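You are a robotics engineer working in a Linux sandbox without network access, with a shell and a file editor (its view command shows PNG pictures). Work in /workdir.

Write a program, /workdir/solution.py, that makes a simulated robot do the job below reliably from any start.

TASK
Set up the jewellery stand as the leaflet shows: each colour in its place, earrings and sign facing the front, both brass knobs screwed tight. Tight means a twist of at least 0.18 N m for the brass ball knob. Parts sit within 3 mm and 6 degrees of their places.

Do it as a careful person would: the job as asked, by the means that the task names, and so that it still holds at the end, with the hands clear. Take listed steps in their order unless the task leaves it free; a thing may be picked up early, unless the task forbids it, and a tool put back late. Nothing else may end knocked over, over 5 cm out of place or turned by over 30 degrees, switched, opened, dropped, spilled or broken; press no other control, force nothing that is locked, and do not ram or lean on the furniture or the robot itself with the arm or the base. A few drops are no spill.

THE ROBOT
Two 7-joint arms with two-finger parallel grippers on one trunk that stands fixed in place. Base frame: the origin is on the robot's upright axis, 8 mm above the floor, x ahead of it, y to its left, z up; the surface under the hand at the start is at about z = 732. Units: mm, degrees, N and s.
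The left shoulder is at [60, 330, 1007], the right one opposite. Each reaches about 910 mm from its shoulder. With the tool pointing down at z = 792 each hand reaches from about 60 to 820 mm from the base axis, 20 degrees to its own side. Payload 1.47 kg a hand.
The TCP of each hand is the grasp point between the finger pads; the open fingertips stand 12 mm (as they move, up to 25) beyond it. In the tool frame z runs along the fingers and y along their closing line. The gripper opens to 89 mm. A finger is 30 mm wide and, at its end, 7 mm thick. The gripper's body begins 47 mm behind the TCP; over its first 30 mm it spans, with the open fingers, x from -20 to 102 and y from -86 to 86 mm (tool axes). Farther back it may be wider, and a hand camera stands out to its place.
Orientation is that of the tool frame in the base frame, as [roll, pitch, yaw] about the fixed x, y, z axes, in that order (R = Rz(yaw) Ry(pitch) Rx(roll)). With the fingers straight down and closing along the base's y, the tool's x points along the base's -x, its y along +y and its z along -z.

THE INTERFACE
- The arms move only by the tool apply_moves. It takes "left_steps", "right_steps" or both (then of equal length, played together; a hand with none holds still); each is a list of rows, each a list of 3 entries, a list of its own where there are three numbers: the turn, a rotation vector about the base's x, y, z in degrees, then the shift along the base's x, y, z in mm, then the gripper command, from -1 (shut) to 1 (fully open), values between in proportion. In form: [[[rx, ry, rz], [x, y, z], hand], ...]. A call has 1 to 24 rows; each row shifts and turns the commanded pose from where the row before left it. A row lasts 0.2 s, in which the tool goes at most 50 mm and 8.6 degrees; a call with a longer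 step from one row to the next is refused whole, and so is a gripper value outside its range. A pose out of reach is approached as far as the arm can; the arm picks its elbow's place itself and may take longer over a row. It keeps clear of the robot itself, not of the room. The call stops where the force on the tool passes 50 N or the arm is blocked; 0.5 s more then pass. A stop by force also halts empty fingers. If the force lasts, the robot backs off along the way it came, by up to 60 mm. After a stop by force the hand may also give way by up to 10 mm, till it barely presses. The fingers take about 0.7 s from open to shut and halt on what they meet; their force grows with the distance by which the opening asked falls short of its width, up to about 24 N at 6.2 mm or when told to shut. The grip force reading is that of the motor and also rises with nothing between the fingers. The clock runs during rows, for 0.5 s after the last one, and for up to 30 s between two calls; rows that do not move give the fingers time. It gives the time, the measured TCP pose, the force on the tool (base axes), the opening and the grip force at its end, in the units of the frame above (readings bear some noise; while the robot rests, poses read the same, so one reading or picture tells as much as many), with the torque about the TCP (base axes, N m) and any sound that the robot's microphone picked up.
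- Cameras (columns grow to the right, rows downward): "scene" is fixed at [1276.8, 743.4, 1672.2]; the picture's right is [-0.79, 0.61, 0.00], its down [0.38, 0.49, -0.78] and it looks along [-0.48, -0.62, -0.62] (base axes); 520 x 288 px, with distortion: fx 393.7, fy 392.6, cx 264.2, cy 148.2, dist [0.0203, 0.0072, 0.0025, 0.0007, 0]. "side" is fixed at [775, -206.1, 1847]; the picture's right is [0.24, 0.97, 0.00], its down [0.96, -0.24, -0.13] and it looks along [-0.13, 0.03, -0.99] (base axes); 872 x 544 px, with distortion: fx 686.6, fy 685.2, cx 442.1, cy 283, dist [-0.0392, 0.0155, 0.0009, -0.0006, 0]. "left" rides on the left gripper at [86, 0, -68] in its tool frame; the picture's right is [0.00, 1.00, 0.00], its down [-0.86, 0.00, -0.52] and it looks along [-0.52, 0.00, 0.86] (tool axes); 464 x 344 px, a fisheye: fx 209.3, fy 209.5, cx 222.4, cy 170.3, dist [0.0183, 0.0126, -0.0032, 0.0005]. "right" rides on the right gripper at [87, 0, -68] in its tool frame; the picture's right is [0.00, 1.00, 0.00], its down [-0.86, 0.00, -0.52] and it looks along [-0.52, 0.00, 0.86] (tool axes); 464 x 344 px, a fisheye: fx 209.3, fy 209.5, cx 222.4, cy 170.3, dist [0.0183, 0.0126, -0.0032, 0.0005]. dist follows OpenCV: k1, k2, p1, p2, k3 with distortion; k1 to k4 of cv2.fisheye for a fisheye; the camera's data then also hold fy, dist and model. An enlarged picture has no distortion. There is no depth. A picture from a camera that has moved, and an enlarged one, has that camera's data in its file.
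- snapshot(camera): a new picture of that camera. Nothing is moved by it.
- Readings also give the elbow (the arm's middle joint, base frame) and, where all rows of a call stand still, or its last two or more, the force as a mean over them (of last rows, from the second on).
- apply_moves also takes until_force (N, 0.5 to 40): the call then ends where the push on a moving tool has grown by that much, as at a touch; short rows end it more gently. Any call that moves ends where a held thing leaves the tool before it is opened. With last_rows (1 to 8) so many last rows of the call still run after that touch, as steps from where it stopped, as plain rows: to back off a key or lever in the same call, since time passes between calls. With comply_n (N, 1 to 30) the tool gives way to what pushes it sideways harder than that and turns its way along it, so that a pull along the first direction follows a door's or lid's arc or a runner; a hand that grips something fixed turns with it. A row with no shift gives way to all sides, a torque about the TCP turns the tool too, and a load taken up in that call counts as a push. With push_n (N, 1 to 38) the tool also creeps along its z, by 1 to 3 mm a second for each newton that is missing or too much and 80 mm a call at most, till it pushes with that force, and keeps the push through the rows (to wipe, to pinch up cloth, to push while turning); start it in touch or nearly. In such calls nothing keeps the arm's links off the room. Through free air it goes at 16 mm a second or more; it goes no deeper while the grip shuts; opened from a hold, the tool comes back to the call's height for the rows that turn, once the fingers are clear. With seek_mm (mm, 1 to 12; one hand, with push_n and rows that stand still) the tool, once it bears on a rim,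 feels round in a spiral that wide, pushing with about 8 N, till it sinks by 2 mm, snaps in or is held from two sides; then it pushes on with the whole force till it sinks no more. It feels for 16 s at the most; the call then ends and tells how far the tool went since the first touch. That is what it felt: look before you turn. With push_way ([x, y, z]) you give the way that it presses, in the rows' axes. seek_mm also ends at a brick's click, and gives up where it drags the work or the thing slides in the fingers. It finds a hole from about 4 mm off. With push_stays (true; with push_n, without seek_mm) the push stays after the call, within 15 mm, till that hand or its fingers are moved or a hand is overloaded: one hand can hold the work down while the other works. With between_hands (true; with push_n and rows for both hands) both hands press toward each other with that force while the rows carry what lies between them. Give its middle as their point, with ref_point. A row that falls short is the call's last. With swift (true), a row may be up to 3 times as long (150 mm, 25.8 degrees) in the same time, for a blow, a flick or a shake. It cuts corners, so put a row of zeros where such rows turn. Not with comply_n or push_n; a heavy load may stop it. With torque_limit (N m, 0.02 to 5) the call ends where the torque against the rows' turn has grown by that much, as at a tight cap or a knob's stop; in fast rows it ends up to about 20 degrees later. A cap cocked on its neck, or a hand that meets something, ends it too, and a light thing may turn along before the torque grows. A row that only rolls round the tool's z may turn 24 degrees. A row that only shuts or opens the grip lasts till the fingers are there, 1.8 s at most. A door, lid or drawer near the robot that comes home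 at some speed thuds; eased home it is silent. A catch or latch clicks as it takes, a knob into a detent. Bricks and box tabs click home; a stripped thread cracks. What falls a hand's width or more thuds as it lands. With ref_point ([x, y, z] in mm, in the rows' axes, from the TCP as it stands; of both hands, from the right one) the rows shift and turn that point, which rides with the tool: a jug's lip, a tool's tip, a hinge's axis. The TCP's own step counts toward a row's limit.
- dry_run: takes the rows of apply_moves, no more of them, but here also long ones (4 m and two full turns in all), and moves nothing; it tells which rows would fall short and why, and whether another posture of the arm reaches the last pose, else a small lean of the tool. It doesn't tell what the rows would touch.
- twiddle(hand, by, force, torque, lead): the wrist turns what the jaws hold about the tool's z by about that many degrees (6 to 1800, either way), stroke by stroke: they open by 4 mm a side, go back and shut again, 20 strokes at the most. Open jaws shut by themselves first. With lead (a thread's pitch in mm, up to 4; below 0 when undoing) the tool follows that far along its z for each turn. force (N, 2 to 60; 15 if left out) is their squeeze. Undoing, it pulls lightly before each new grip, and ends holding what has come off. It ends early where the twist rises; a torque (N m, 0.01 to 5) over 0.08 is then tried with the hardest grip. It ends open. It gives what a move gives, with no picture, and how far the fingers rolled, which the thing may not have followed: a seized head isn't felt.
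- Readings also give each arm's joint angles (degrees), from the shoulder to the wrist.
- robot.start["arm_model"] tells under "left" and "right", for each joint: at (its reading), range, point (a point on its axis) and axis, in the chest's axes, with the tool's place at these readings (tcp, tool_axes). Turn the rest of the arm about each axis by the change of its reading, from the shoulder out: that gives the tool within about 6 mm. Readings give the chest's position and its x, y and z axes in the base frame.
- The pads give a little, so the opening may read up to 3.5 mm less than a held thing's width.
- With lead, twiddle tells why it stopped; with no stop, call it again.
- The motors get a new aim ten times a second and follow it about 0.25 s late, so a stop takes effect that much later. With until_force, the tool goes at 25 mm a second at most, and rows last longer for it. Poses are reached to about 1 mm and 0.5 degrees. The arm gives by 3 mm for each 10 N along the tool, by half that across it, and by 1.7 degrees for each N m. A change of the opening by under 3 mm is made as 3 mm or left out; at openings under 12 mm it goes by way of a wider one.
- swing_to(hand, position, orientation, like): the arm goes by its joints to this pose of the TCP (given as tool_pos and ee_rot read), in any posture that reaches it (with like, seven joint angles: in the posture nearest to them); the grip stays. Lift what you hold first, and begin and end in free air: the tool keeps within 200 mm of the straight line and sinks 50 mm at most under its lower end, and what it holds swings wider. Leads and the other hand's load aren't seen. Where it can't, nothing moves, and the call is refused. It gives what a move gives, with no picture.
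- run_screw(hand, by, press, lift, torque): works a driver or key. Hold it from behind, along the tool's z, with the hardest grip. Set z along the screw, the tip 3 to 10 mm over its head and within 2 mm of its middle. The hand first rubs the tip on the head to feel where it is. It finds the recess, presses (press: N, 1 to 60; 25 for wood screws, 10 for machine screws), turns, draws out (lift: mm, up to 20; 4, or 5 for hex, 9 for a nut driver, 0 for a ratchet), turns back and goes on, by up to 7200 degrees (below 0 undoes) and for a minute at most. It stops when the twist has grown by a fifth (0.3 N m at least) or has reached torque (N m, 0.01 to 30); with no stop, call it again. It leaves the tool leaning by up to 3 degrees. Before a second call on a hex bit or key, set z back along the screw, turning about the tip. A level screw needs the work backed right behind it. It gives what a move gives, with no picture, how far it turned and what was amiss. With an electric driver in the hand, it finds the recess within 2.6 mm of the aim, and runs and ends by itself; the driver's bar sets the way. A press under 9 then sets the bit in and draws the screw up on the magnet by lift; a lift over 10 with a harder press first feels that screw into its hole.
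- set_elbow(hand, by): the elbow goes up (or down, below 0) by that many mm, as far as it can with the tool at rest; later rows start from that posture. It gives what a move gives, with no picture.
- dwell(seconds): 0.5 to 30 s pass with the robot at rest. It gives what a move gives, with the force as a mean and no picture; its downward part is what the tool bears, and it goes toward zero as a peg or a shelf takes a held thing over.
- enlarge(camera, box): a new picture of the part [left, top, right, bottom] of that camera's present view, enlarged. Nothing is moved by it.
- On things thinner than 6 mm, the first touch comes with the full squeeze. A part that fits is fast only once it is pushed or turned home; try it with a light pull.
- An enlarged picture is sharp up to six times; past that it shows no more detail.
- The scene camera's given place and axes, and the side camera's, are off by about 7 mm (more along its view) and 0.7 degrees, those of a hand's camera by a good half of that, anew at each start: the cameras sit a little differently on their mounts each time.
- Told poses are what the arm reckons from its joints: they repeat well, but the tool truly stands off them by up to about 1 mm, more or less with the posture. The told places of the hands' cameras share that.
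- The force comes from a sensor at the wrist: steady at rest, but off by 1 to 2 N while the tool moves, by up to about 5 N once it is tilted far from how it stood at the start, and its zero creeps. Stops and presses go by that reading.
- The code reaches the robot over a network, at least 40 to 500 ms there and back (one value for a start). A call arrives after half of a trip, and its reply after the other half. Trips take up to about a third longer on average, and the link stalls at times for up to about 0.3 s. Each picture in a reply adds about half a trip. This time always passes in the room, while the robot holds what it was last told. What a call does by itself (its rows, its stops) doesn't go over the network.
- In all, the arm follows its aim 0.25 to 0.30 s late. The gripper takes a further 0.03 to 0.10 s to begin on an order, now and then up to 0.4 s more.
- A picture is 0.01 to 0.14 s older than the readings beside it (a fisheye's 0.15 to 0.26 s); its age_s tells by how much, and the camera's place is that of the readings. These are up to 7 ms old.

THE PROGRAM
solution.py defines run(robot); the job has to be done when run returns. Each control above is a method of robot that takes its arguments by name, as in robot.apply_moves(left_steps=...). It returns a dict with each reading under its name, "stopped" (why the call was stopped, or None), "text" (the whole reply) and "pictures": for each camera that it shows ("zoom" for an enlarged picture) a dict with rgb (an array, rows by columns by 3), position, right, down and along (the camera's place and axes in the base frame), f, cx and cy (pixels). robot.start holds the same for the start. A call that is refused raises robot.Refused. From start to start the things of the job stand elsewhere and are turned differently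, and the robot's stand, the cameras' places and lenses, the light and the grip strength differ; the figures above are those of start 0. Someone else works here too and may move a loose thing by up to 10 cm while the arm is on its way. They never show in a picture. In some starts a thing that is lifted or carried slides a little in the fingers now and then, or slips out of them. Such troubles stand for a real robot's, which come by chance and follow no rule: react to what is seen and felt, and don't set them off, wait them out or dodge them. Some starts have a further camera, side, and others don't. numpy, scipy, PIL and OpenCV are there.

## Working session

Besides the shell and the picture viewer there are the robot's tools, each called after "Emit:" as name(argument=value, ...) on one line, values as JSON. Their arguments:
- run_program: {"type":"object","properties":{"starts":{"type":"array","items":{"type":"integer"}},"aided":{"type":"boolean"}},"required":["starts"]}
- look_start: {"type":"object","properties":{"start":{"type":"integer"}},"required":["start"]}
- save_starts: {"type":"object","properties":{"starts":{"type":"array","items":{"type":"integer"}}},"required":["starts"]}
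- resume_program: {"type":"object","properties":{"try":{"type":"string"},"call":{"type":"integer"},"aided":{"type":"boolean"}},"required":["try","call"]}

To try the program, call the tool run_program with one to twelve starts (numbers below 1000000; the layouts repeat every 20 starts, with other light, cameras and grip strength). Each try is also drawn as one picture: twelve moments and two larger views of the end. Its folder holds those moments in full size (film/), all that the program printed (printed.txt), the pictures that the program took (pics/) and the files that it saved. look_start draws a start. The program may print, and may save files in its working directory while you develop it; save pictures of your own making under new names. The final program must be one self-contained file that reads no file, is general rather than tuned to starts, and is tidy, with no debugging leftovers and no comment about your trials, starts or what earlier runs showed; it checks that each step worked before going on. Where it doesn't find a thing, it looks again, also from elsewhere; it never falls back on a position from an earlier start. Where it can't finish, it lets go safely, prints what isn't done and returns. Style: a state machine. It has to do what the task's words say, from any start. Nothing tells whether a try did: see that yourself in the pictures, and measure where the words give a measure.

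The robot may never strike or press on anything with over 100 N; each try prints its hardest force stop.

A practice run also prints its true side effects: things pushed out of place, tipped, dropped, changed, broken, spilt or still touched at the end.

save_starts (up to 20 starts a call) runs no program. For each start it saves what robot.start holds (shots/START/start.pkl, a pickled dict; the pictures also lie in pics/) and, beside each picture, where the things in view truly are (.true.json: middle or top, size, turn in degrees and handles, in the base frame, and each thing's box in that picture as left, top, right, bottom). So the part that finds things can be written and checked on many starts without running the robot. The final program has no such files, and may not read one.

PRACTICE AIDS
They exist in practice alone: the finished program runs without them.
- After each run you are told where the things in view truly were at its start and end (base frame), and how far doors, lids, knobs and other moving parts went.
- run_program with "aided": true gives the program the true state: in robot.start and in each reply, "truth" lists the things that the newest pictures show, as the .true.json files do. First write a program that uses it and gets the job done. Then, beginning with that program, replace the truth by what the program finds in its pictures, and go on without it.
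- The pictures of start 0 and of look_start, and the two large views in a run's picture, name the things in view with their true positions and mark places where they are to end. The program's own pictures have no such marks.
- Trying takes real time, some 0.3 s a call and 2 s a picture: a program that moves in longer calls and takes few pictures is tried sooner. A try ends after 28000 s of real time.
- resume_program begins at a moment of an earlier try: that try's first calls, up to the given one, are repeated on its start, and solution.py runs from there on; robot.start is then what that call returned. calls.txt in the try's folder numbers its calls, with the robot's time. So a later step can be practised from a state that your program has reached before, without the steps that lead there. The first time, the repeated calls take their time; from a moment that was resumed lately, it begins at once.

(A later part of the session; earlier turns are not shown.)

```bash
cd /workdir && ls -la . src v | head -120
```

```text
.:
total 33456
drwxr-xr-x  9 agent agent     4096 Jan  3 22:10 .
drwxr-xr-x 22 root  root      4096 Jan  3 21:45 ..
-rw-r--r--  1 agent agent     2573 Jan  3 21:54 base0.py
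drwxr-xr-x  2 agent agent     4096 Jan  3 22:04 data
-rw-r--r--  1 agent agent      746 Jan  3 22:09 dev.py
-rw-r--r--  1 agent agent     3136 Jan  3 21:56 m1.py
-rw-r--r--  1 agent agent     1438 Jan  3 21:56 m2.py
-rw-r--r--  1 agent agent      233 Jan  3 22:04 m3.py
-rw-r--r--  1 agent agent      616 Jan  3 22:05 m4.py
-rw-r--r--  1 agent agent     5885 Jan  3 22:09 m5.py
-rw-r--r--  1 agent agent     1295 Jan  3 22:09 m6.py
-rw-r--r--  1 agent agent     2436 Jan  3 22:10 m7.py
drwxr-xr-x  2 agent agent     4096 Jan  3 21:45 pics
drwxr-xr-x 26 agent agent     4096 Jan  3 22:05 runs
-rw-r--r--  1 agent agent 34164406 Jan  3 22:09 shapes.pkl
drwxr-xr-x 22 agent agent     4096 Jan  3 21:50 shots
-rw-r--r--  1 agent agent     4806 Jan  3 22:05 solution.py
drwxr-xr-x  2 agent agent     4096 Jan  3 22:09 src
drwxr-xr-x  3 agent agent     4096 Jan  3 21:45 start0
-rw-r--r--  1 agent agent     1715 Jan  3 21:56 tools.py
drwxr-xr-x  2 agent agent     4096 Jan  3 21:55 v

src:
total 36
drwxr-xr-x 2 agent agent 4096 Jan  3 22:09 .
drwxr-xr-x 9 agent agent 4096 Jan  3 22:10 ..
-rw-r--r-- 1 agent agent 6647 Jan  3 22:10 10_geometry.py
-rw-r--r-- 1 agent agent 5861 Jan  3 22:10 20_kit.py
-rw-r--r-- 1 agent agent 9120 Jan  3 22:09 30_pictures.py

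v:
total 7836
drwxr-xr-x 2 agent agent    4096 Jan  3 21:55 .
drwxr-xr-x 9 agent agent    4096 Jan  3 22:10 ..
-rw-r--r-- 1 agent agent 1024033 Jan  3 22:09 a.png
-rw-r--r-- 1 agent agent 2914586 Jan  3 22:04 b.png
-rw-r--r-- 1 agent agent 4068985 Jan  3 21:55 c.png
```

```bash
cd /workdir && cat src/10_geometry.py src/20_kit.py
```

```text
import itertools
from dataclasses import dataclass, field

import cv2
import numpy as np
from scipy.spatial import ConvexHull
from scipy.spatial.transform import Rotation

# ---------------------------------------------------------------------------
# Geometry. Poses are 4 x 4 matrices; lengths are in mm, angles in degrees.
# ---------------------------------------------------------------------------

X, Y, Z = np.eye(3)


def unit(v):
    v = np.asarray(v, float)
    return v / np.maximum(np.linalg.norm(v, axis=-1, keepdims=True), 1e-12)


def norm(v):
    return np.linalg.norm(v, axis=-1)


def shift(x=0.0, y=0.0, z=0.0):
    pose = np.eye(4)
    pose[:3, 3] = x, y, z
    return pose


def turn(vector, about=None):
    """A turn by a rotation vector, about the origin or about a point."""
    pose = np.eye(4)
    pose[:3, :3] = cv2.Rodrigues(np.radians(np.asarray(vector, float)))[0]
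    if about is not None:
        pose[:3, 3] = about - pose[:3, :3] @ about
    return pose


def inverse(pose):
    result = np.eye(4)
    result[:3, :3] = pose[:3, :3].T
    result[:3, 3] = -pose[:3, 3] @ pose[:3, :3]
    return result


def apply(pose, points):
    return np.asarray(points, float) @ pose[:3, :3].T + pose[:3, 3]


def turn_between(start, end):
    """The rotation vector, in base axes, that leads from one pose to another."""
    return Rotation.from_matrix(end[:3, :3] @ start[:3, :3].T).as_rotvec(degrees=True)


def angle(a, b):
    return float(np.degrees(np.arccos(np.clip(unit(a) @ unit(b), -1, 1))))


def swing(a, b):
    """The shortest rotation vector that takes direction a to direction b."""
    axis = np.cross(a, b)
    if norm(axis) < 1e-9:
        axis = np.cross(a, X if abs(a[0]) < 0.9 else Y)
    return unit(axis) * angle(a, b)


def heading(v):
    return float(np.degrees(np.arctan2(v[1], v[0])))


def blend(start, end, share):
    pose = turn(turn_between(start, end) * share) @ start
    pose[:3, 3] = start[:3, 3] + share * (end[:3, 3] - start[:3, 3])
    return pose


def circle(radius, z, count):
    phase = (np.arange(count) + 0.5) * 2 * np.pi / count
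    return np.c_[radius * np.cos(phase), radius * np.sin(phase), np.full(count, float(z))]


class Shape:
    """A solid made of convex pieces, with the edges that a camera can see on it."""

    def __init__(self, spacing=1.5):
        self.spacing = spacing
        self.corners, self.planes, self.rounds = [], [], []
        self.points, self.tangents = np.zeros((0, 3)), np.zeros((0, 3))
        self.middle, self.radius = np.zeros(3), 0.0

    def piece(self, corners):
        corners = np.asarray(corners, float)
        self.corners.append(corners)
        self.planes.append(np.unique(np.round(ConvexHull(corners).equations, 5), axis=0))
        self.cloud = np.vstack(self.corners)
        self.all_planes = np.vstack(self.planes)
        self.first_plane = np.cumsum([0] + [len(p) for p in self.planes[:-1]])
        self.middle = (self.cloud.min(0) + self.cloud.max(0)) / 2
        self.radius = norm(self.cloud - self.middle).max()
        return self

    def mark(self, points, tangents):
        self.points = np.vstack([self.points, points])
        self.tangents = np.vstack([self.tangents, np.broadcast_to(unit(tangents), np.shape(points))])
        return self

    def line(self, a, b, spacing=None):
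        a, b = np.asarray(a, float), np.asarray(b, float)
        count = max(1, round(norm(b - a) / (spacing or self.spacing)))
        return self.mark(a + np.outer((np.arange(count) + 1) / (count + 1), b - a), b - a)

    def loop(self, corners, spacing=None):
        for a, b in zip(corners, np.roll(corners, 1, axis=0)):
            self.line(a, b, spacing)
        return self

    def oblong(self, x, y, z, size_x, size_y, spacing=None):
        signs = np.array([[-1, -1, 0], [1, -1, 0], [1, 1, 0], [-1, 1, 0]])
        return self.loop(signs * [size_x / 2, size_y / 2, 0] + [x, y, z], spacing)

    def rim(self, radius, z, x=0.0, y=0.0):
        points = circle(radius, 0, max(12, round(2 * np.pi * radius / self.spacing)))
        return self.mark(points + [x, y, z], np.cross(Z, points))

    def box(self, xs, ys, zs, edges=True, spacing=None, pose=np.eye(4)):
        corners = apply(pose, list(itertools.product(xs, ys, zs)))
        for i, bit in itertools.product(range(8), (1, 2, 4)):
            if edges and not i & bit:
                self.line(corners[i], corners[i | bit], spacing)
        return self.piece(corners)

    def lathe(self, *profile, rims=(0, -1)):
        """A convex body of revolution about z, from (radius, z) pairs."""
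        self.rounds += list(zip(profile, profile[1:]))
        for index in rims:
            self.rim(*profile[index])
        return self.piece(np.vstack([circle(r, z, 20) for r, z in profile]))

    def edges(self, eye):
        """Points and tangents of the creases, and of the outlines seen from the eye."""
        points, tangents = [self.points], [self.tangents]
        for (r0, z0), (r1, z1) in self.rounds:
            cosine = (r0 + (r1 - r0) * (eye[2] - z0) / (z1 - z0)) / max(norm(eye[:2]), 1e-6)
            if abs(cosine) >= 0.97:
                continue
            count = max(1, round(np.hypot(r1 - r0, z1 - z0) / self.spacing))
            for side in (-1, 1):
                phase = np.arctan2(eye[1], eye[0]) + side * np.arccos(cosine)
                out = np.array([np.cos(phase), np.sin(phase), 0])
                along = (r1 - r0) * out + (z1 - z0) * Z
                points.append(r0 * out + z0 * Z + np.outer((np.arange(count) + 0.5) / count, along))
                tangents.append(np.tile(unit(along), (count, 1)))
        return np.vstack(points), np.vstack(tangents)

    def distance(self, points):
        """A lower bound of each point's distance from the solid, negative inside it."""
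        heights = points @ self.all_planes[:, :3].T + self.all_planes[:, 3]
        return np.maximum.reduceat(heights, self.first_plane, axis=1).min(1)

    def hides(self, points, eye, grown=0.0):
        """Which of the points the solid hides from the eye."""
        if not len(points):
            return np.zeros(0, bool)
        normals, offsets = self.all_planes[:, :3], self.all_planes[:, 3] - grown
        here = points @ normals.T + offsets
        fall = here - (normals @ eye + offsets)
        fall[np.abs(fall) < 1e-9] = 1e-9
        crossing = here / fall
        enters = np.maximum.reduceat(np.where(fall > 0, crossing, 0), self.first_plane, axis=1)
        leaves = np.minimum.reduceat(np.where(fall < 0, crossing, 1), self.first_plane, axis=1)
        return (np.maximum(enters, 0) < np.minimum(leaves, 1)).any(1)
# ---------------------------------------------------------------------------
# The kit. In each thing's own frame x is its front and z = 0 its underside.
# ---------------------------------------------------------------------------

OPEN = 88.9
NOMINAL_TABLE = 738.0
PLINTH_TOP, TRAY_TOP = 24.0, 16.0
POST_FLOOR, SLOT_FLOOR, POCKET_FLOOR, TRAY_FLOOR = 9.0, 12.0, 19.0, 4.6
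POST_SHOULDER, POST_HEIGHT, BRIDGE_THICKNESS, PEG, COLLAR_TOP = 87.0, 107.0, 12.0, 9.0, 20.0
POST_X, POST_YS = -66.0, (-122.0, 122.0)
CONE_YS = (-62.0, 0.0, 62.0)
SLOT_X, SLOT_YS = -4.0, (-75.0, 0.0, 75.0)
FRONT_X, POCKET_YS, SIGN_Y = 60.0, (-110.0, -40.0, 30.0), 106.0

# The leaflet's colours, from left to right as seen from the front.
LEAFLET_COLOURS = {
    "ring": ("gold", "red", "teal"),
    "card": ("pink", "blue", "yellow"),
    "pad": ("green", "purple", "orange"),
}


def finger_tip(opening):
    """How far the fingertips stand beyond the TCP; their links swing out as they close."""
    return np.sqrt(55.0 ** 2 - (opening / 2 - 9.0) ** 2) - 29.9


def hand_boxes(opening):
    """The gripper as boxes in the tool frame: first the two fingertips, last the camera."""
    tip, half = finger_tip(opening), opening / 2
    knuckle = np.interp(opening, [0, 45, OPEN], [53, 73, 87])
    boxes = [((-15.7, 15.7), (side * half, side * (half + 7)), (tip - 40, tip)) for side in (-1, 1)]
    for side in (-1, 1):
        boxes += [((-7.5, 7.5), (side * (half + 6), side * (half + 14)), (tip - 40, tip - 6)),
                  ((-15, 15), (side * (half + 2), side * (half + 19)), (tip - 56, tip - 38)),
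                  ((-10, 10), (side * (half + 10), side * (half + 35)), (tip - 75, tip - 50)),
                  ((-7, 7), (side * 30, side * knuckle), (-90, tip - 60))]
    return boxes + [((-24, 24), (-53, 53), (-85, -47)), ((-37, 37), (-51, 51), (-150, -85)),
                    ((-58, -30), (-20, 20), (-122, -76)), ((37, 75), (-6, 6), (-125, -88)),
                    ((74, 110), (-14, 14), (-96, -60))]


def hand_shape(opening):
    """What the hand camera sees of its own gripper."""
    shape = Shape()
    for box in hand_boxes(opening)[:-3]:
        shape.box(*box, edges=False)
    return shape


def finger_shape(opening):
    """The fingers with the edges that they show to the hand camera."""
    shape, tip, half = Shape(1.0), finger_tip(opening), opening / 2 + 0.1
    for side in (-1, 1):
        shape.box((-14, 14), (side * (half + 1), side * (half + 6)), (tip - 30, tip - 2), edges=False)
        shape.line([-15.1, side * half, tip - 32], [-15.1, side * half, tip - 4.5])
        shape.line([-12, side * half, tip - 0.8], [12, side * half, tip - 0.8])
        shape.line([15.6, side * (half + 7), tip - 18], [15.6, side * (half + 7), tip - 4.5])
        shape.line([14.7, side * (half + 2.5), tip - 0.9], [14.7, side * (half + 6.5), tip - 0.9], 0.4)
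        shape.line([7.5, side * (half + 14), tip - 28], [7.5, side * (half + 14), tip - 12])
    return shape


def plinth_shape():
    shape = Shape(2.5).box((-95, 95), (-150, 150), (0, PLINTH_TOP), edges=False)
    shape.oblong(0, 0, PLINTH_TOP, 190, 300, 5.0).oblong(FRONT_X, SIGN_Y, PLINTH_TOP, 6.1, 61.1)
    for x, ys, size in ((POST_X, POST_YS, (16.5, 16.5)), (SLOT_X, SLOT_YS, (5.5, 53)), (FRONT_X, POCKET_YS, (43, 43))):
        for y in ys:
            shape.oblong(x, y, PLINTH_TOP, *size)
    return shape


def leaflet_shape():
    """The leaning sheet, with its origin in the middle of its lower edge, and the prop behind it."""
    shape = Shape(8.0).box((-3, 0), (-210, 210), (0, 300), edges=False, pose=turn(-30 * Y))
    shape.loop(apply(turn(-30 * Y), [[0, -210, 3], [0, 210, 3], [0, 210, 300], [0, -210, 300]]))
    return shape.piece([[x, y, z] for x, z in ((-5, 0), (-200, 0), (-200, 5), (-145, 240)) for y in (-205, 205)])


def bridge_shape():
    shape = Shape(1.2).box((-21, 21), (-140, 140), (0, BRIDGE_THICKNESS), spacing=3.0)
    for radius, ys in ((3.85, POST_YS), (4.2, CONE_YS)):
        for y in ys:
            shape.rim(radius, BRIDGE_THICKNESS, y=y)
    return shape


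def knob_shape():
    latitudes = np.radians(np.arange(-50, 81, 13))
    ball = zip(8.2 * np.cos(latitudes), 22.5 + 8.2 * np.sin(latitudes))
    return Shape(1.5).lathe((12, 0), (12, 12.7)).lathe((7.6, 12.7), (7.6, 19), rims=()).lathe(*ball, rims=())


def ring_shape():
    shape, outer, inner = Shape(1.5), circle(11.5, 0, 16), circle(9.3, 0, 16)
    for i in range(16):
        wall = np.array([outer[i - 1], outer[i], inner[i - 1], inner[i]])
        shape.piece(np.vstack([wall, wall + 8 * Z]))
    shape.rounds.append(((11.5, 0.5), (11.5, 7.5)))
    return shape.rim(11.5, 0.4).rim(11.5, 7.6).rim(9.1, 0.2).rim(9.1, 7.8)


def card_shape():
    shape = Shape(2.0).box((-1.2, 1.2), (-25, 25), (0, 64))
    for y in (-11, 11):
        shape.box((1.2, 7.8), (y - 3, y + 3), (27.5, 34.5), edges=False)
        shape.box((1.2, 4.5), (y - 2, y + 2), (34.5, 47.5), edges=False)
    return shape


def sign_shape():
    shape = Shape(2.0).box((-1.5, 1.5), (-29, 29), (0, 52))
    return shape.loop([[1.5, -26, 17], [1.5, 26, 17], [1.5, 26, 49], [1.5, -26, 49]])


PLINTH, LEAFLET = plinth_shape(), leaflet_shape()
TRAYS = {
    "frame tray": Shape(6.0).box((-100, 100), (-150, 150), (0, TRAY_TOP)),
    "jewellery tray": Shape(6.0).box((-110, 110), (-135, 135), (0, TRAY_TOP)),
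}
SHAPES = {
    "post": Shape(1.2).box((-7, 7), (-7, 7), (0, POST_SHOULDER), spacing=2.5).lathe((3, POST_SHOULDER), (3, 106.4)),
    "bridge": bridge_shape(),
    "knob": knob_shape(),
    "cone": Shape(1.5).lathe((12.5, PEG), (12.5, COLLAR_TOP)).lathe((8.25, COLLAR_TOP), (3, 53))
                      .lathe((3.8, 0.5), (3.8, PEG)),
    "ring": ring_shape(),
    "card": card_shape(),
    "pad": Shape(2.5).box((-19.8, 19.8), (-19.8, 19.8), (0, 15.9)).lathe((10, 15.9), (9, 22.5), rims=()),
    "sign": sign_shape(),
}
```

```bash
cd /workdir && cat src/30_pictures.py dev.py tools.py base0.py solution.py m2.py
```

```text
# ---------------------------------------------------------------------------
# Pictures, and fitting shapes to their edges
# ---------------------------------------------------------------------------


def told_pose(shot):
    pose = shift(*shot["position"])
    pose[:3, :3] = Rotation.from_matrix(np.c_[shot["right"], shot["down"], shot["along"]]).as_matrix()
    return pose


class Camera:
    """A hand camera: its lens, its place on the tool as told and as measured, and its colour cast."""

    def __init__(self, shot, tool):
        self.told = inverse(tool) @ told_pose(shot)
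        self.mount = self.told.copy()
        self.gains = np.ones(3, np.float32)
        self.wide = Picture(shot, self)


class Picture:
    """A picture of a hand camera. Blockers are the (shape, pose) pairs of the hand itself."""

    def __init__(self, shot, camera, opening=OPEN):
        self.shot, self.camera, self.opening = shot, camera, opening
        self.tool = told_pose(shot) @ inverse(camera.told)
        self.blockers = [(hand_shape(opening), self.tool)]
        self.rgb = cv2.GaussianBlur(np.asarray(shot["rgb"], np.float32), (0, 0), 0.7)
        self.size = np.array(self.rgb.shape[1::-1])
        self.slopes = [cv2.Sobel(self.rgb, -1, dx, 1 - dx, scale=1 / 8) for dx in (1, 0)]
        lit = (self.rgb.min(2) > 8) & (self.rgb.max(2) < 250)
        self.grain = max(0.3, float(np.median(norm(self.slopes[0])[lit])) if lit.any() else 0)

    @property
    def pose(self):
        return self.tool @ self.camera.mount

    @property
    def eye(self):
        return self.pose[:3, 3]

    def lens(self, points):
        """Pixels of points given in the camera's frame."""
        shot = self.shot
        if shot.get("model") == "fisheye":
            off_axis = np.maximum(norm(points[..., :2]), 1e-9)
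            theta = np.arctan2(off_axis, points[..., 2])
            scale = theta * np.polyval([*shot["dist"][::-1], 1], np.minimum(theta, 1.6) ** 2) / off_axis
        else:
            scale = 1 / np.maximum(points[..., 2], 1.0)
        return points[..., :2] * scale[..., None] * [shot["f"], shot.get("fy", shot["f"])] + [shot["cx"], shot["cy"]]

    def project(self, points):
        return self.lens(apply(inverse(self.pose), points))

    def covers(self, pixels, border=3):
        inside = ((pixels >= border) & (pixels <= self.size - 1 - border)).all(-1)
        if self.shot.get("model") == "fisheye":
            inside &= norm(pixels - [self.shot["cx"], self.shot["cy"]]) < 1.08 * self.shot["f"]
        return inside

    def ray(self, pixel):
        shot = self.shot
        flat = (np.asarray(pixel, float) - [shot["cx"], shot["cy"]]) / [shot["f"], shot.get("fy", shot["f"])]
        if shot.get("model") == "fisheye":
            theta = np.linspace(0, 1.5, 200)
            bent = theta * np.polyval([*shot["dist"][::-1], 1], theta ** 2)
            flat = unit(flat) * np.tan(np.interp(norm(flat), bent, theta))
        return self.pose[:3, :3] @ unit([*flat, 1])

    def at_height(self, pixel, z):
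        ray = self.ray(pixel)
        return self.eye + ray * (z - self.eye[2]) / min(ray[2], -0.05)

    def scale(self, point):
        """Pixels for each mm at a point."""
        across = unit(np.cross(point - self.eye, self.pose[:3, 1]))
        return max(0.05, float(norm(self.project(point + across) - self.project(point))))

    def free(self, points, blockers):
        """Which of the points are in the picture and hidden by nothing."""
        seen = self.covers(self.project(points))
        if not seen.any():
            return seen
        eye, middle = self.eye, points.mean(0)
        spread, line = norm(points - middle).max(), unit(middle - eye)
        for grown, group in ((1.0, self.blockers), (-0.5, blockers)):
            for shape, pose in group:
                if norm(np.cross(apply(pose, shape.middle) - eye, line)) < 1.3 * spread + shape.radius:
                    back = inverse(pose)
                    seen[seen] = ~shape.hides(apply(back, points[seen]), apply(back, eye), grown)
        return seen

    def outline(self, shape, pose, blockers):
        """The visible edge points of a shape: in its own frame, as pixels, and their normals."""
        to_camera = inverse(self.pose) @ pose
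        eye = inverse(to_camera)[:3, 3]
        points, tangents = shape.edges(eye)
        seen = ~shape.hides(points, eye, -0.12) & (np.abs((unit(points - eye) * tangents).sum(1)) < 0.97)
        points, tangents = points[seen], tangents[seen]
        if blockers is None:
            seen = self.covers(self.lens(apply(to_camera, points)))
        else:
            seen = self.free(apply(pose, points), blockers)
        points, tangents = points[seen], tangents[seen]
        pixels = self.lens(apply(to_camera, points))
        along = unit(self.lens(apply(to_camera, points + 0.1 * tangents)) - pixels)
        return points, pixels, along[:, ::-1] * [1, -1]

    def edges_near(self, pixels, normals, reach):
        """Offsets along the normals at which the picture has edges, and how clear each is (0 to 1)."""
        steps = np.arange(-np.ceil(reach) - 1, np.ceil(reach) + 2)
        spots = pixels[:, None] + steps[None, :, None] * normals[:, None]
        slope_u, slope_v, colour = (sample(image, spots) for image in (*self.slopes, self.rgb))
        nu, nv = normals[:, 0, None, None], normals[:, 1, None, None]
        across, along = norm(slope_u * nu + slope_v * nv), norm(slope_v * nu - slope_u * nv)
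        before, here, after = across[:, :-2], across[:, 1:-1], across[:, 2:]
        peak = (here >= before) & (here > after) & (here > 2.5 * self.grain) & (here > 1.7 * along[:, 1:-1])
        offsets = steps[1:-1] + np.clip(0.5 * (before - after) / np.minimum(before + after - 2 * here, -1e-6), -1, 1)
        faint = 2.5 * self.grain + 0.012 * norm(colour[:, 1:-1])
        return offsets, peak * here / (here + faint)


def sample(image, pixels):
    return cv2.remap(image, np.clip(pixels, -1e4, 1e4).astype(np.float32), None, cv2.INTER_LINEAR,
                     borderMode=cv2.BORDER_REPLICATE)


def adjust(sights, spreads, reach):
    """Find the parameters that lay shapes on the edges in pictures.

    Each sight is (picture, shape, pose as a function of the parameters, blockers). The parameters
    start at zero and are believed to lie within their spreads; edges are sought within reach mm.
    """
    spreads = np.asarray(spreads, float)
    values = np.zeros(len(spreads))
    nudges = 0.01 * np.eye(len(spreads))
    for width in [w for w in (16, 10, 6, 4, 2.5, 1.6, 1.0, 0.6) if w <= reach] + [0.4]:
        matches = []
        for picture, shape, pose_of, blockers in sights:
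            pose = pose_of(values)
            points, pixels, normals = picture.outline(shape, pose, blockers)
            if len(points):
                span = max(1.5, width * picture.scale(apply(pose, points.mean(0))))
                offsets, clear = picture.edges_near(pixels, normals, min(span, 60))
                matches.append((picture, pose_of, points, pixels, normals, span, offsets, clear))
        for narrowing in (0.6, 0.45, 0.35):
            matrix, vector = np.diag(spreads ** -2), -values * spreads ** -2
            for picture, pose_of, points, pixels, normals, span, offsets, clear in matches:
                to_camera = inverse(picture.pose)
                poses = np.array([to_camera @ pose_of(v) for v in (values, *(values + nudges))])
                seen = picture.lens(points @ poses[:, :3, :3].transpose(0, 2, 1) + poses[:, None, :3, 3])
                moved = ((seen - pixels) * normals).sum(2)
                gaps = offsets - moved[0][:, None]
                trust = clear * np.exp(-0.5 * (gaps / (narrowing * span)) ** 2)
                best = np.arange(len(points)), trust.argmax(1)
                slopes = (moved[1:] - moved[0]) / 0.01
                weighted = slopes * trust[best] / max(1.0, 0.5 * span) ** 2
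                matrix += weighted @ slopes.T
                vector += weighted @ gaps[best]
            values += np.linalg.solve(matrix, vector)
    return values


def edge_support(picture, shape, pose, blockers, slack=0.3):
    """How well the picture's edges bear out a pose (0 to 1), and on how many points that rests."""
    points, pixels, normals = picture.outline(shape, pose, blockers)
    if not len(points):
        return 0.0, 0
    span = max(0.8, slack * picture.scale(apply(pose, points.mean(0))))
    offsets, clear = picture.edges_near(pixels, normals, 2.5 * span)
    return float((np.minimum(1.4 * clear, 1) * np.exp(-0.5 * (offsets / span) ** 2)).max(1).mean()), len(points)


def fit(pictures, shape, pose, blockers, reach=4.0, rise=3.0, tilt=0.01, spin=10.0):
    """Refine a pose. Rise, tilt and spin tell how far its height and its angles may be off."""
    middle = apply(pose, shape.middle)

    def pose_of(values):
        return shift(*values[:3]) @ turn(values[3:], middle) @ pose

    sights = [(picture, shape, pose_of, blockers) for picture in pictures]
    return pose_of(adjust(sights, [2 * reach, 2 * reach, rise, tilt, tilt, spin], reach))
from tools import *
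import time,sys,os
np.set_printoptions(precision=2,suppress=True,linewidth=170)
def load(g,upto=99):
    for f in sorted(glob.glob('/workdir/src/*.py')):
        if int(os.path.basename(f)[:2])<=upto: exec(compile(open(f).read(),f,'exec'),g)
def draw(pic,items,z=1,col=(0,0,255)):
    im=cv2.resize(np.ascontiguousarray(pic.shot['rgb'][:,:,::-1]),None,fx=z,fy=z,interpolation=cv2.INTER_CUBIC)
    for it in items:
        _,px,_=pic.outline(it[0],it[1],it[2] if len(it)>2 else [])
        for u,v in np.round((px+.5)*z-.5).astype(int): im[v:v+1+(z>1.5),u:u+1+(z>1.5)]=col
    return im
def toolpose(r,h):
    T=np.eye(4);T[:3,:3]=Rot.from_euler('xyz',r[h+'_ee_rot'],degrees=True).as_matrix();T[:3,3]=r[h+'_tool_pos'];return T
import numpy as np, cv2, json, glob, pickle
def montage(ims, cols, out, sz=None):
    ims=[cv2.imread(i) if isinstance(i,str) else i for i in ims]
    if sz: ims=[cv2.resize(i,sz,interpolation=cv2.INTER_AREA if i.shape[1]>sz[0] else cv2.INTER_CUBIC) for i in ims]
    h=max(i.shape[0] for i in ims); w=max(i.shape[1] for i in ims)
    rows=(len(ims)+cols-1)//cols
    M=np.zeros((rows*h,cols*w,3),np.uint8)
    for k,i in enumerate(ims):
        if i.ndim==2: i=np.dstack([i]*3)
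        M[k//cols*h:k//cols*h+i.shape[0],k%cols*w:k%cols*w+i.shape[1]]=i
    cv2.imwrite(out,M)
def truth(s):
    T={}
    for f in sorted(glob.glob(f'shots/{s}/pics/*.true.json')):
        for t in json.load(open(f))['things']:
            T[(t['name'],tuple(t['centre']))]=t
    return [T[k] for k in sorted(T)]
from scipy.spatial.transform import Rotation as Rot
from scipy.optimize import least_squares
def loadpic(f):
    p=json.load(open(f.replace('.png','.json')))
    p={k:(np.array(v) if isinstance(v,list) else v) for k,v in p.items()}
    p['rgb']=cv2.imread(f)[:,:,::-1].copy(); return p
def pproj(p,X):
    X=np.atleast_2d(X)-p['position'];z=X@p['along']
    return np.c_[p['f']*(X@p['right'])/z+p['cx'],p.get('fy',p['f'])*(X@p['down'])/z+p['cy']]
def pray(p,uv):
    uv=np.atleast_2d(uv).astype(float)
    return np.outer((uv[:,0]-p['cx'])/p['f'],p['right'])+np.outer((uv[:,1]-p['cy'])/p.get('fy',p['f']),p['down'])+p['along']
def pback(p,uv,z):
    d=pray(p,uv);return p['position']+d*((z-p['position'][2])/d[:,2])[:,None]
def tri(obs):
    A=np.zeros((3,3));b=np.zeros(3)
    for p,uv in obs:
        d=pray(p,uv)[0];d/=np.linalg.norm(d);M=np.eye(3)-np.outer(d,d);A+=M;b+=M@p['position']
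    return np.linalg.solve(A,b)
import numpy as np, cv2, json, pickle, time
from scipy.spatial.transform import Rotation as Rot
def Rof(rpy): return Rot.from_euler('xyz',rpy,degrees=True).as_matrix()
def down(yaw,pitch=0,roll=0):
    # tool x along azimuth yaw, pitched so that the tool z leans toward that azimuth
    return Rot.from_euler('z',yaw,degrees=True).as_matrix()@Rot.from_euler('y',-pitch,degrees=True).as_matrix()@Rof([180+roll,0,0])
class B:
    def __init__(s,robot):
        s.r=robot; s.last=robot.start; s.g={'left':1,'right':1}; s.log=[]
    def pose(s,h): return np.array(s.last[h+'_tool_pos']),Rof(s.last[h+'_ee_rot'])
    def go(s,h,p=None,R=None,g=None,step=40,hold=0,**k):
        p0,R0=s.pose(h)
        p=p0 if p is None else np.array(p,float); R=R0 if R is None else R
        if g is not None: s.g[h]=g
        w=Rot.from_matrix(R@R0.T).as_rotvec(degrees=True)
        n=max(1,int(np.ceil(max(np.linalg.norm(p-p0)/step,np.linalg.norm(w)/8))))
        rows=[[(w/n).tolist(),((p-p0)/n).tolist(),s.g[h]]]*n+[[[0,0,0],[0,0,0],s.g[h]]]*hold
        for i in range(0,len(rows),24):
            s.last=s.r.apply_moves(**{h+'_steps':rows[i:i+24]},**k)
            if s.last['stopped']: break
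        s.show(h,p)
    def show(s,h,p=None):
        l=s.last
        print(h,l['time'],None if p is None else np.round(p,1),l[h+'_tool_pos'],l[h+'_ee_rot'],l[h+'_joint angles'],'F',l[h+'_force'],'w',l[h+'_grip_width'],l[h+'_grasp_force'],l['stopped'])
    def swing(s,h,p,R,like=None):
        k={} if like is None else {'like':like}
        s.last=s.r.swing_to(hand=h,position=list(map(float,p)),orientation=Rot.from_matrix(R).as_euler('xyz',degrees=True).tolist(),**k)
        s.show(h,p)
    def snap(s,c,box=None,tag=''):
        r=s.r.snapshot(camera=c) if box is None else s.r.enlarge(camera=c,box=list(map(float,box)))
        p=r['pictures'][c if box is None else 'zoom']
        s.log.append(dict(cam=c,box=box,tag=tag,pic=p,read={k:v for k,v in s.last.items() if k!='pictures'}))
        return p
    def save(s): pickle.dump(s.log,open('log.pkl','wb'))
def proj(p,X):
    X=np.atleast_2d(X)-p['position']; x=X@p['right'];y=X@p['down'];z=X@p['along']
    if p.get('model')=='fisheye':
        r=np.hypot(x,y)+1e-9;t=np.arctan2(r,z);k=p['dist'];d=t*(1+k[0]*t**2+k[1]*t**4+k[2]*t**6+k[3]*t**8)/r
        return np.c_[p['f']*x*d+p['cx'],p['fy']*y*d+p['cy']]
    return np.c_[p['f']*x/z+p['cx'],p.get('fy',p['f'])*y/z+p['cy']]
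def boxat(p,X,zoom):
    u,v=proj(p,X)[0];H,W=p['rgb'].shape[:2];w=W/zoom/2;h=H/zoom/2
    u=np.clip(u,w,W-w);v=np.clip(v,h,H-h)
    return [u-w,v-h,u+w,v+h]
import numpy as np, cv2, json, pickle, time
from scipy.spatial.transform import Rotation as Rot
def Rof(rpy): return Rot.from_euler('xyz',rpy,degrees=True).as_matrix()
def down(yaw,pitch=0,roll=0):
    # tool x along azimuth yaw, pitched so that the tool z leans toward that azimuth
    return Rot.from_euler('z',yaw,degrees=True).as_matrix()@Rot.from_euler('y',-pitch,degrees=True).as_matrix()@Rof([180+roll,0,0])
class B:
    def __init__(s,robot):
        s.r=robot; s.last=robot.start; s.g={'left':1,'right':1}; s.log=[]
    def pose(s,h): return np.array(s.last[h+'_tool_pos']),Rof(s.last[h+'_ee_rot'])
    def go(s,h,p=None,R=None,g=None,step=40,hold=0,**k):
        p0,R0=s.pose(h)
        p=p0 if p is None else np.array(p,float); R=R0 if R is None else R
        if g is not None: s.g[h]=g
        w=Rot.from_matrix(R@R0.T).as_rotvec(degrees=True)
        n=max(1,int(np.ceil(max(np.linalg.norm(p-p0)/step,np.linalg.norm(w)/8))))
        rows=[[(w/n).tolist(),((p-p0)/n).tolist(),s.g[h]]]*n+[[[0,0,0],[0,0,0],s.g[h]]]*hold
        for i in range(0,len(rows),24):
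            s.last=s.r.apply_moves(**{h+'_steps':rows[i:i+24]},**k)
            if s.last['stopped']: break
        s.show(h,p)
    def show(s,h,p=None):
        l=s.last
        print(h,l['time'],None if p is None else np.round(p,1),l[h+'_tool_pos'],l[h+'_ee_rot'],l[h+'_joint angles'],'F',l[h+'_force'],'w',l[h+'_grip_width'],l[h+'_grasp_force'],l['stopped'])
    def swing(s,h,p,R,like=None):
        k={} if like is None else {'like':like}
        s.last=s.r.swing_to(hand=h,position=list(map(float,p)),orientation=Rot.from_matrix(R).as_euler('xyz',degrees=True).tolist(),**k)
        s.show(h,p)
    def snap(s,c,box=None,tag=''):
        r=s.r.snapshot(camera=c) if box is None else s.r.enlarge(camera=c,box=list(map(float,box)))
        p=r['pictures'][c if box is None else 'zoom']
        s.log.append(dict(cam=c,box=box,tag=tag,pic=p,read={k:v for k,v in s.last.items() if k!='pictures'}))
        return p
    def save(s): pickle.dump(s.log,open('log.pkl','wb'))
def proj(p,X):
    X=np.atleast_2d(X)-p['position']; x=X@p['right'];y=X@p['down'];z=X@p['along']
    if p.get('model')=='fisheye':
        r=np.hypot(x,y)+1e-9;t=np.arctan2(r,z);k=p['dist'];d=t*(1+k[0]*t**2+k[1]*t**4+k[2]*t**6+k[3]*t**8)/r
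        return np.c_[p['f']*x*d+p['cx'],p['fy']*y*d+p['cy']]
    return np.c_[p['f']*x/z+p['cx'],p.get('fy',p['f'])*y/z+p['cy']]
def boxat(p,X,zoom):
    u,v=proj(p,X)[0];H,W=p['rgb'].shape[:2];w=W/zoom/2;h=H/zoom/2
    u=np.clip(u,w,W-w);v=np.clip(v,h,H-h)
    return [u-w,v-h,u+w,v+h]
def run(robot):
    b=B(robot); b.fish=robot.start['pictures']['left']; show=b.show; b.show=lambda *a:None
    for h,s in(('left',1),('right',-1)):
        p=b.pose(h)[0]; b.go(h,[p[0],p[1],1130])
        b.swing(h,[480,480*s,1130],down(20*s,10),[0,0,0,100,0,80,0])
    def sq(h,X,rad,tag):
        X=np.array(X,float)
        p=dict(b.fish); q,R=b.pose(h); p['position']=q+R@[86,0,-68]; p['right']=R[:,1]; p['down']=R@[-.855,0,-.518]; p['along']=R@[-.518,0,.855]
        u,v=proj(p,X)[0]; w=209*rad/np.linalg.norm(X-p['position']); w=min(w,170)
        u=np.clip(u,w,464-w); v=np.clip(v,w,344-w)
        b.snap(h,[u-w,v-w,u+w,v+w],tag)
    def look(h,X,D,az,pitch,a=31):
        R=down(az,pitch); d=R@[-np.sin(np.radians(a)),0,np.cos(np.radians(a))]
        b.go(h,np.array(X)-D*d-R@[86,0,-68],R,hold=4)
    h='right'
    P=[666,-87,756]
    b.go(h,[620,-330,1090],down(0,20))
    for D,az,pi in((380,0,30),(330,-50,20),(330,50,25),(300,0,8),(260,-90,12),(250,20,35),(200,0,25)):
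        look(h,P,D,az,pi,22); sq(h,P,min(170,D*.6),'plinth')
    b.snap(h,None,'plinthfish')
    b.go(h,[800,-150,950],down(0,60))
    for g in (1,.4,-.2,-.7,-1):
        b.go(h,g=g,hold=6); w=b.last[h+'_grip_width']; print(g,w,b.last[h+'_grasp_force'])
        q,R=b.pose(h)
        if w>50:
            for s in(-1,1): sq(h,q+R@[0,s*(w/2+4),-3],36,'fing')
        else: sq(h,q+R@[0,0,3],w/2+26,'fing')
    b.go(h,[700,-400,1000],down(0,10),g=1)
    for X,tag,rad in (([581,-504,800],'post',62),([581,-504,835],'post',25),([630,-457,760],'knob',28),([517,-538,758],'cone',36),([711,-453,768],'bridge',150),([650,-450,748],'trayR',190)):
        for az,pi in ((0,-5),(-80,0),(70,25)):
            if tag in('bridge','trayR') and pi<10: pi=14
            if tag=='cone': az={0:60,-80:-110,70:100}[az]
            look(h,X,{'bridge':280,'trayR':330,'cone':270,'knob':270}.get(tag,240),az,pi); sq(h,X,rad,tag)
    b.go(h,[480,-480,1130],down(-20,10))
    h='left'
    for az,pi in ((0,-3),(-50,12),(80,0),(130,5)):
        look(h,[640,270,760],270,az,pi)
        for X,tag,rad in (([650,247,752],'ring',25),([587,245,778],'card',45),([724,241,759],'pad',38),([646,329,765],'sign',45),([655,243,748],'trayL',170)):
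            sq(h,X,rad,tag)
    b.save()
from tools import *
import re
np.set_printoptions(precision=1,suppress=True,linewidth=150)
S=pickle.load(open('shots/2/start.pkl','rb'))
def fk(h,q):
    m=S['arm_model'][h];R=np.eye(3);t=np.zeros(3);P=[];A=[]
    for i in range(7):
        p=np.array(m['point'][i]);a=np.array(m['axis'][i]);a/=np.linalg.norm(a)
        P.append(R@p+t);A.append(R@a)
        r=Rot.from_rotvec(a*(q[i]-m['at'][i]),degrees=True).as_matrix()
        t=R@(p-r@p)+t;R=R@r
    c=np.array([0,0,1006.8])
    return R@np.array(m['tcp'])+t+c,R@np.array(m['tool_axes']).T,np.array(P)+c,np.array(A)
def step(h,q,p,R):
    for it in range(4):
        p0,R0,P,A=fk(h,q)
        J=np.r_[np.cross(A,p0-P).T/1000,A.T]
        e=np.r_[(p-p0)/1000,Rot.from_matrix(R@R0.T).as_rotvec()]
        q=q+np.degrees(J.T@np.linalg.solve(J@J.T+1e-6*np.eye(6),e))
    return q
cur={h:np.array(S[h+'_joint angles']) for h in('left','right')}
for l in open('runs/004_start2/printed.txt'):
    if l.split()[0] in cur:
        h=l.split()[0];g=re.findall(r'\[([^\]]*)\]',l)
        if len(g)<4: continue
        p=np.array(eval(g[1]));q=np.array(eval(g[3]))
        p0,R0,_,_=fk(h,cur[h]);p1,R1,P,_=fk(h,q)
        w=Rot.from_matrix(R1@R0.T).as_rotvec();x=cur[h]
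        for s in np.linspace(0,1,30): x=step(h,x,p0+s*(p1-p0),Rot.from_rotvec(w*s).as_matrix()@R0)
        print(h,p1-p,q,x-q,fk(h,x)[2][3]-P[3]);cur[h]=q
for h in cur:
    p,R,P,A=fk(h,np.zeros(7));print(h,p,R,P,A,sep='\n')
```

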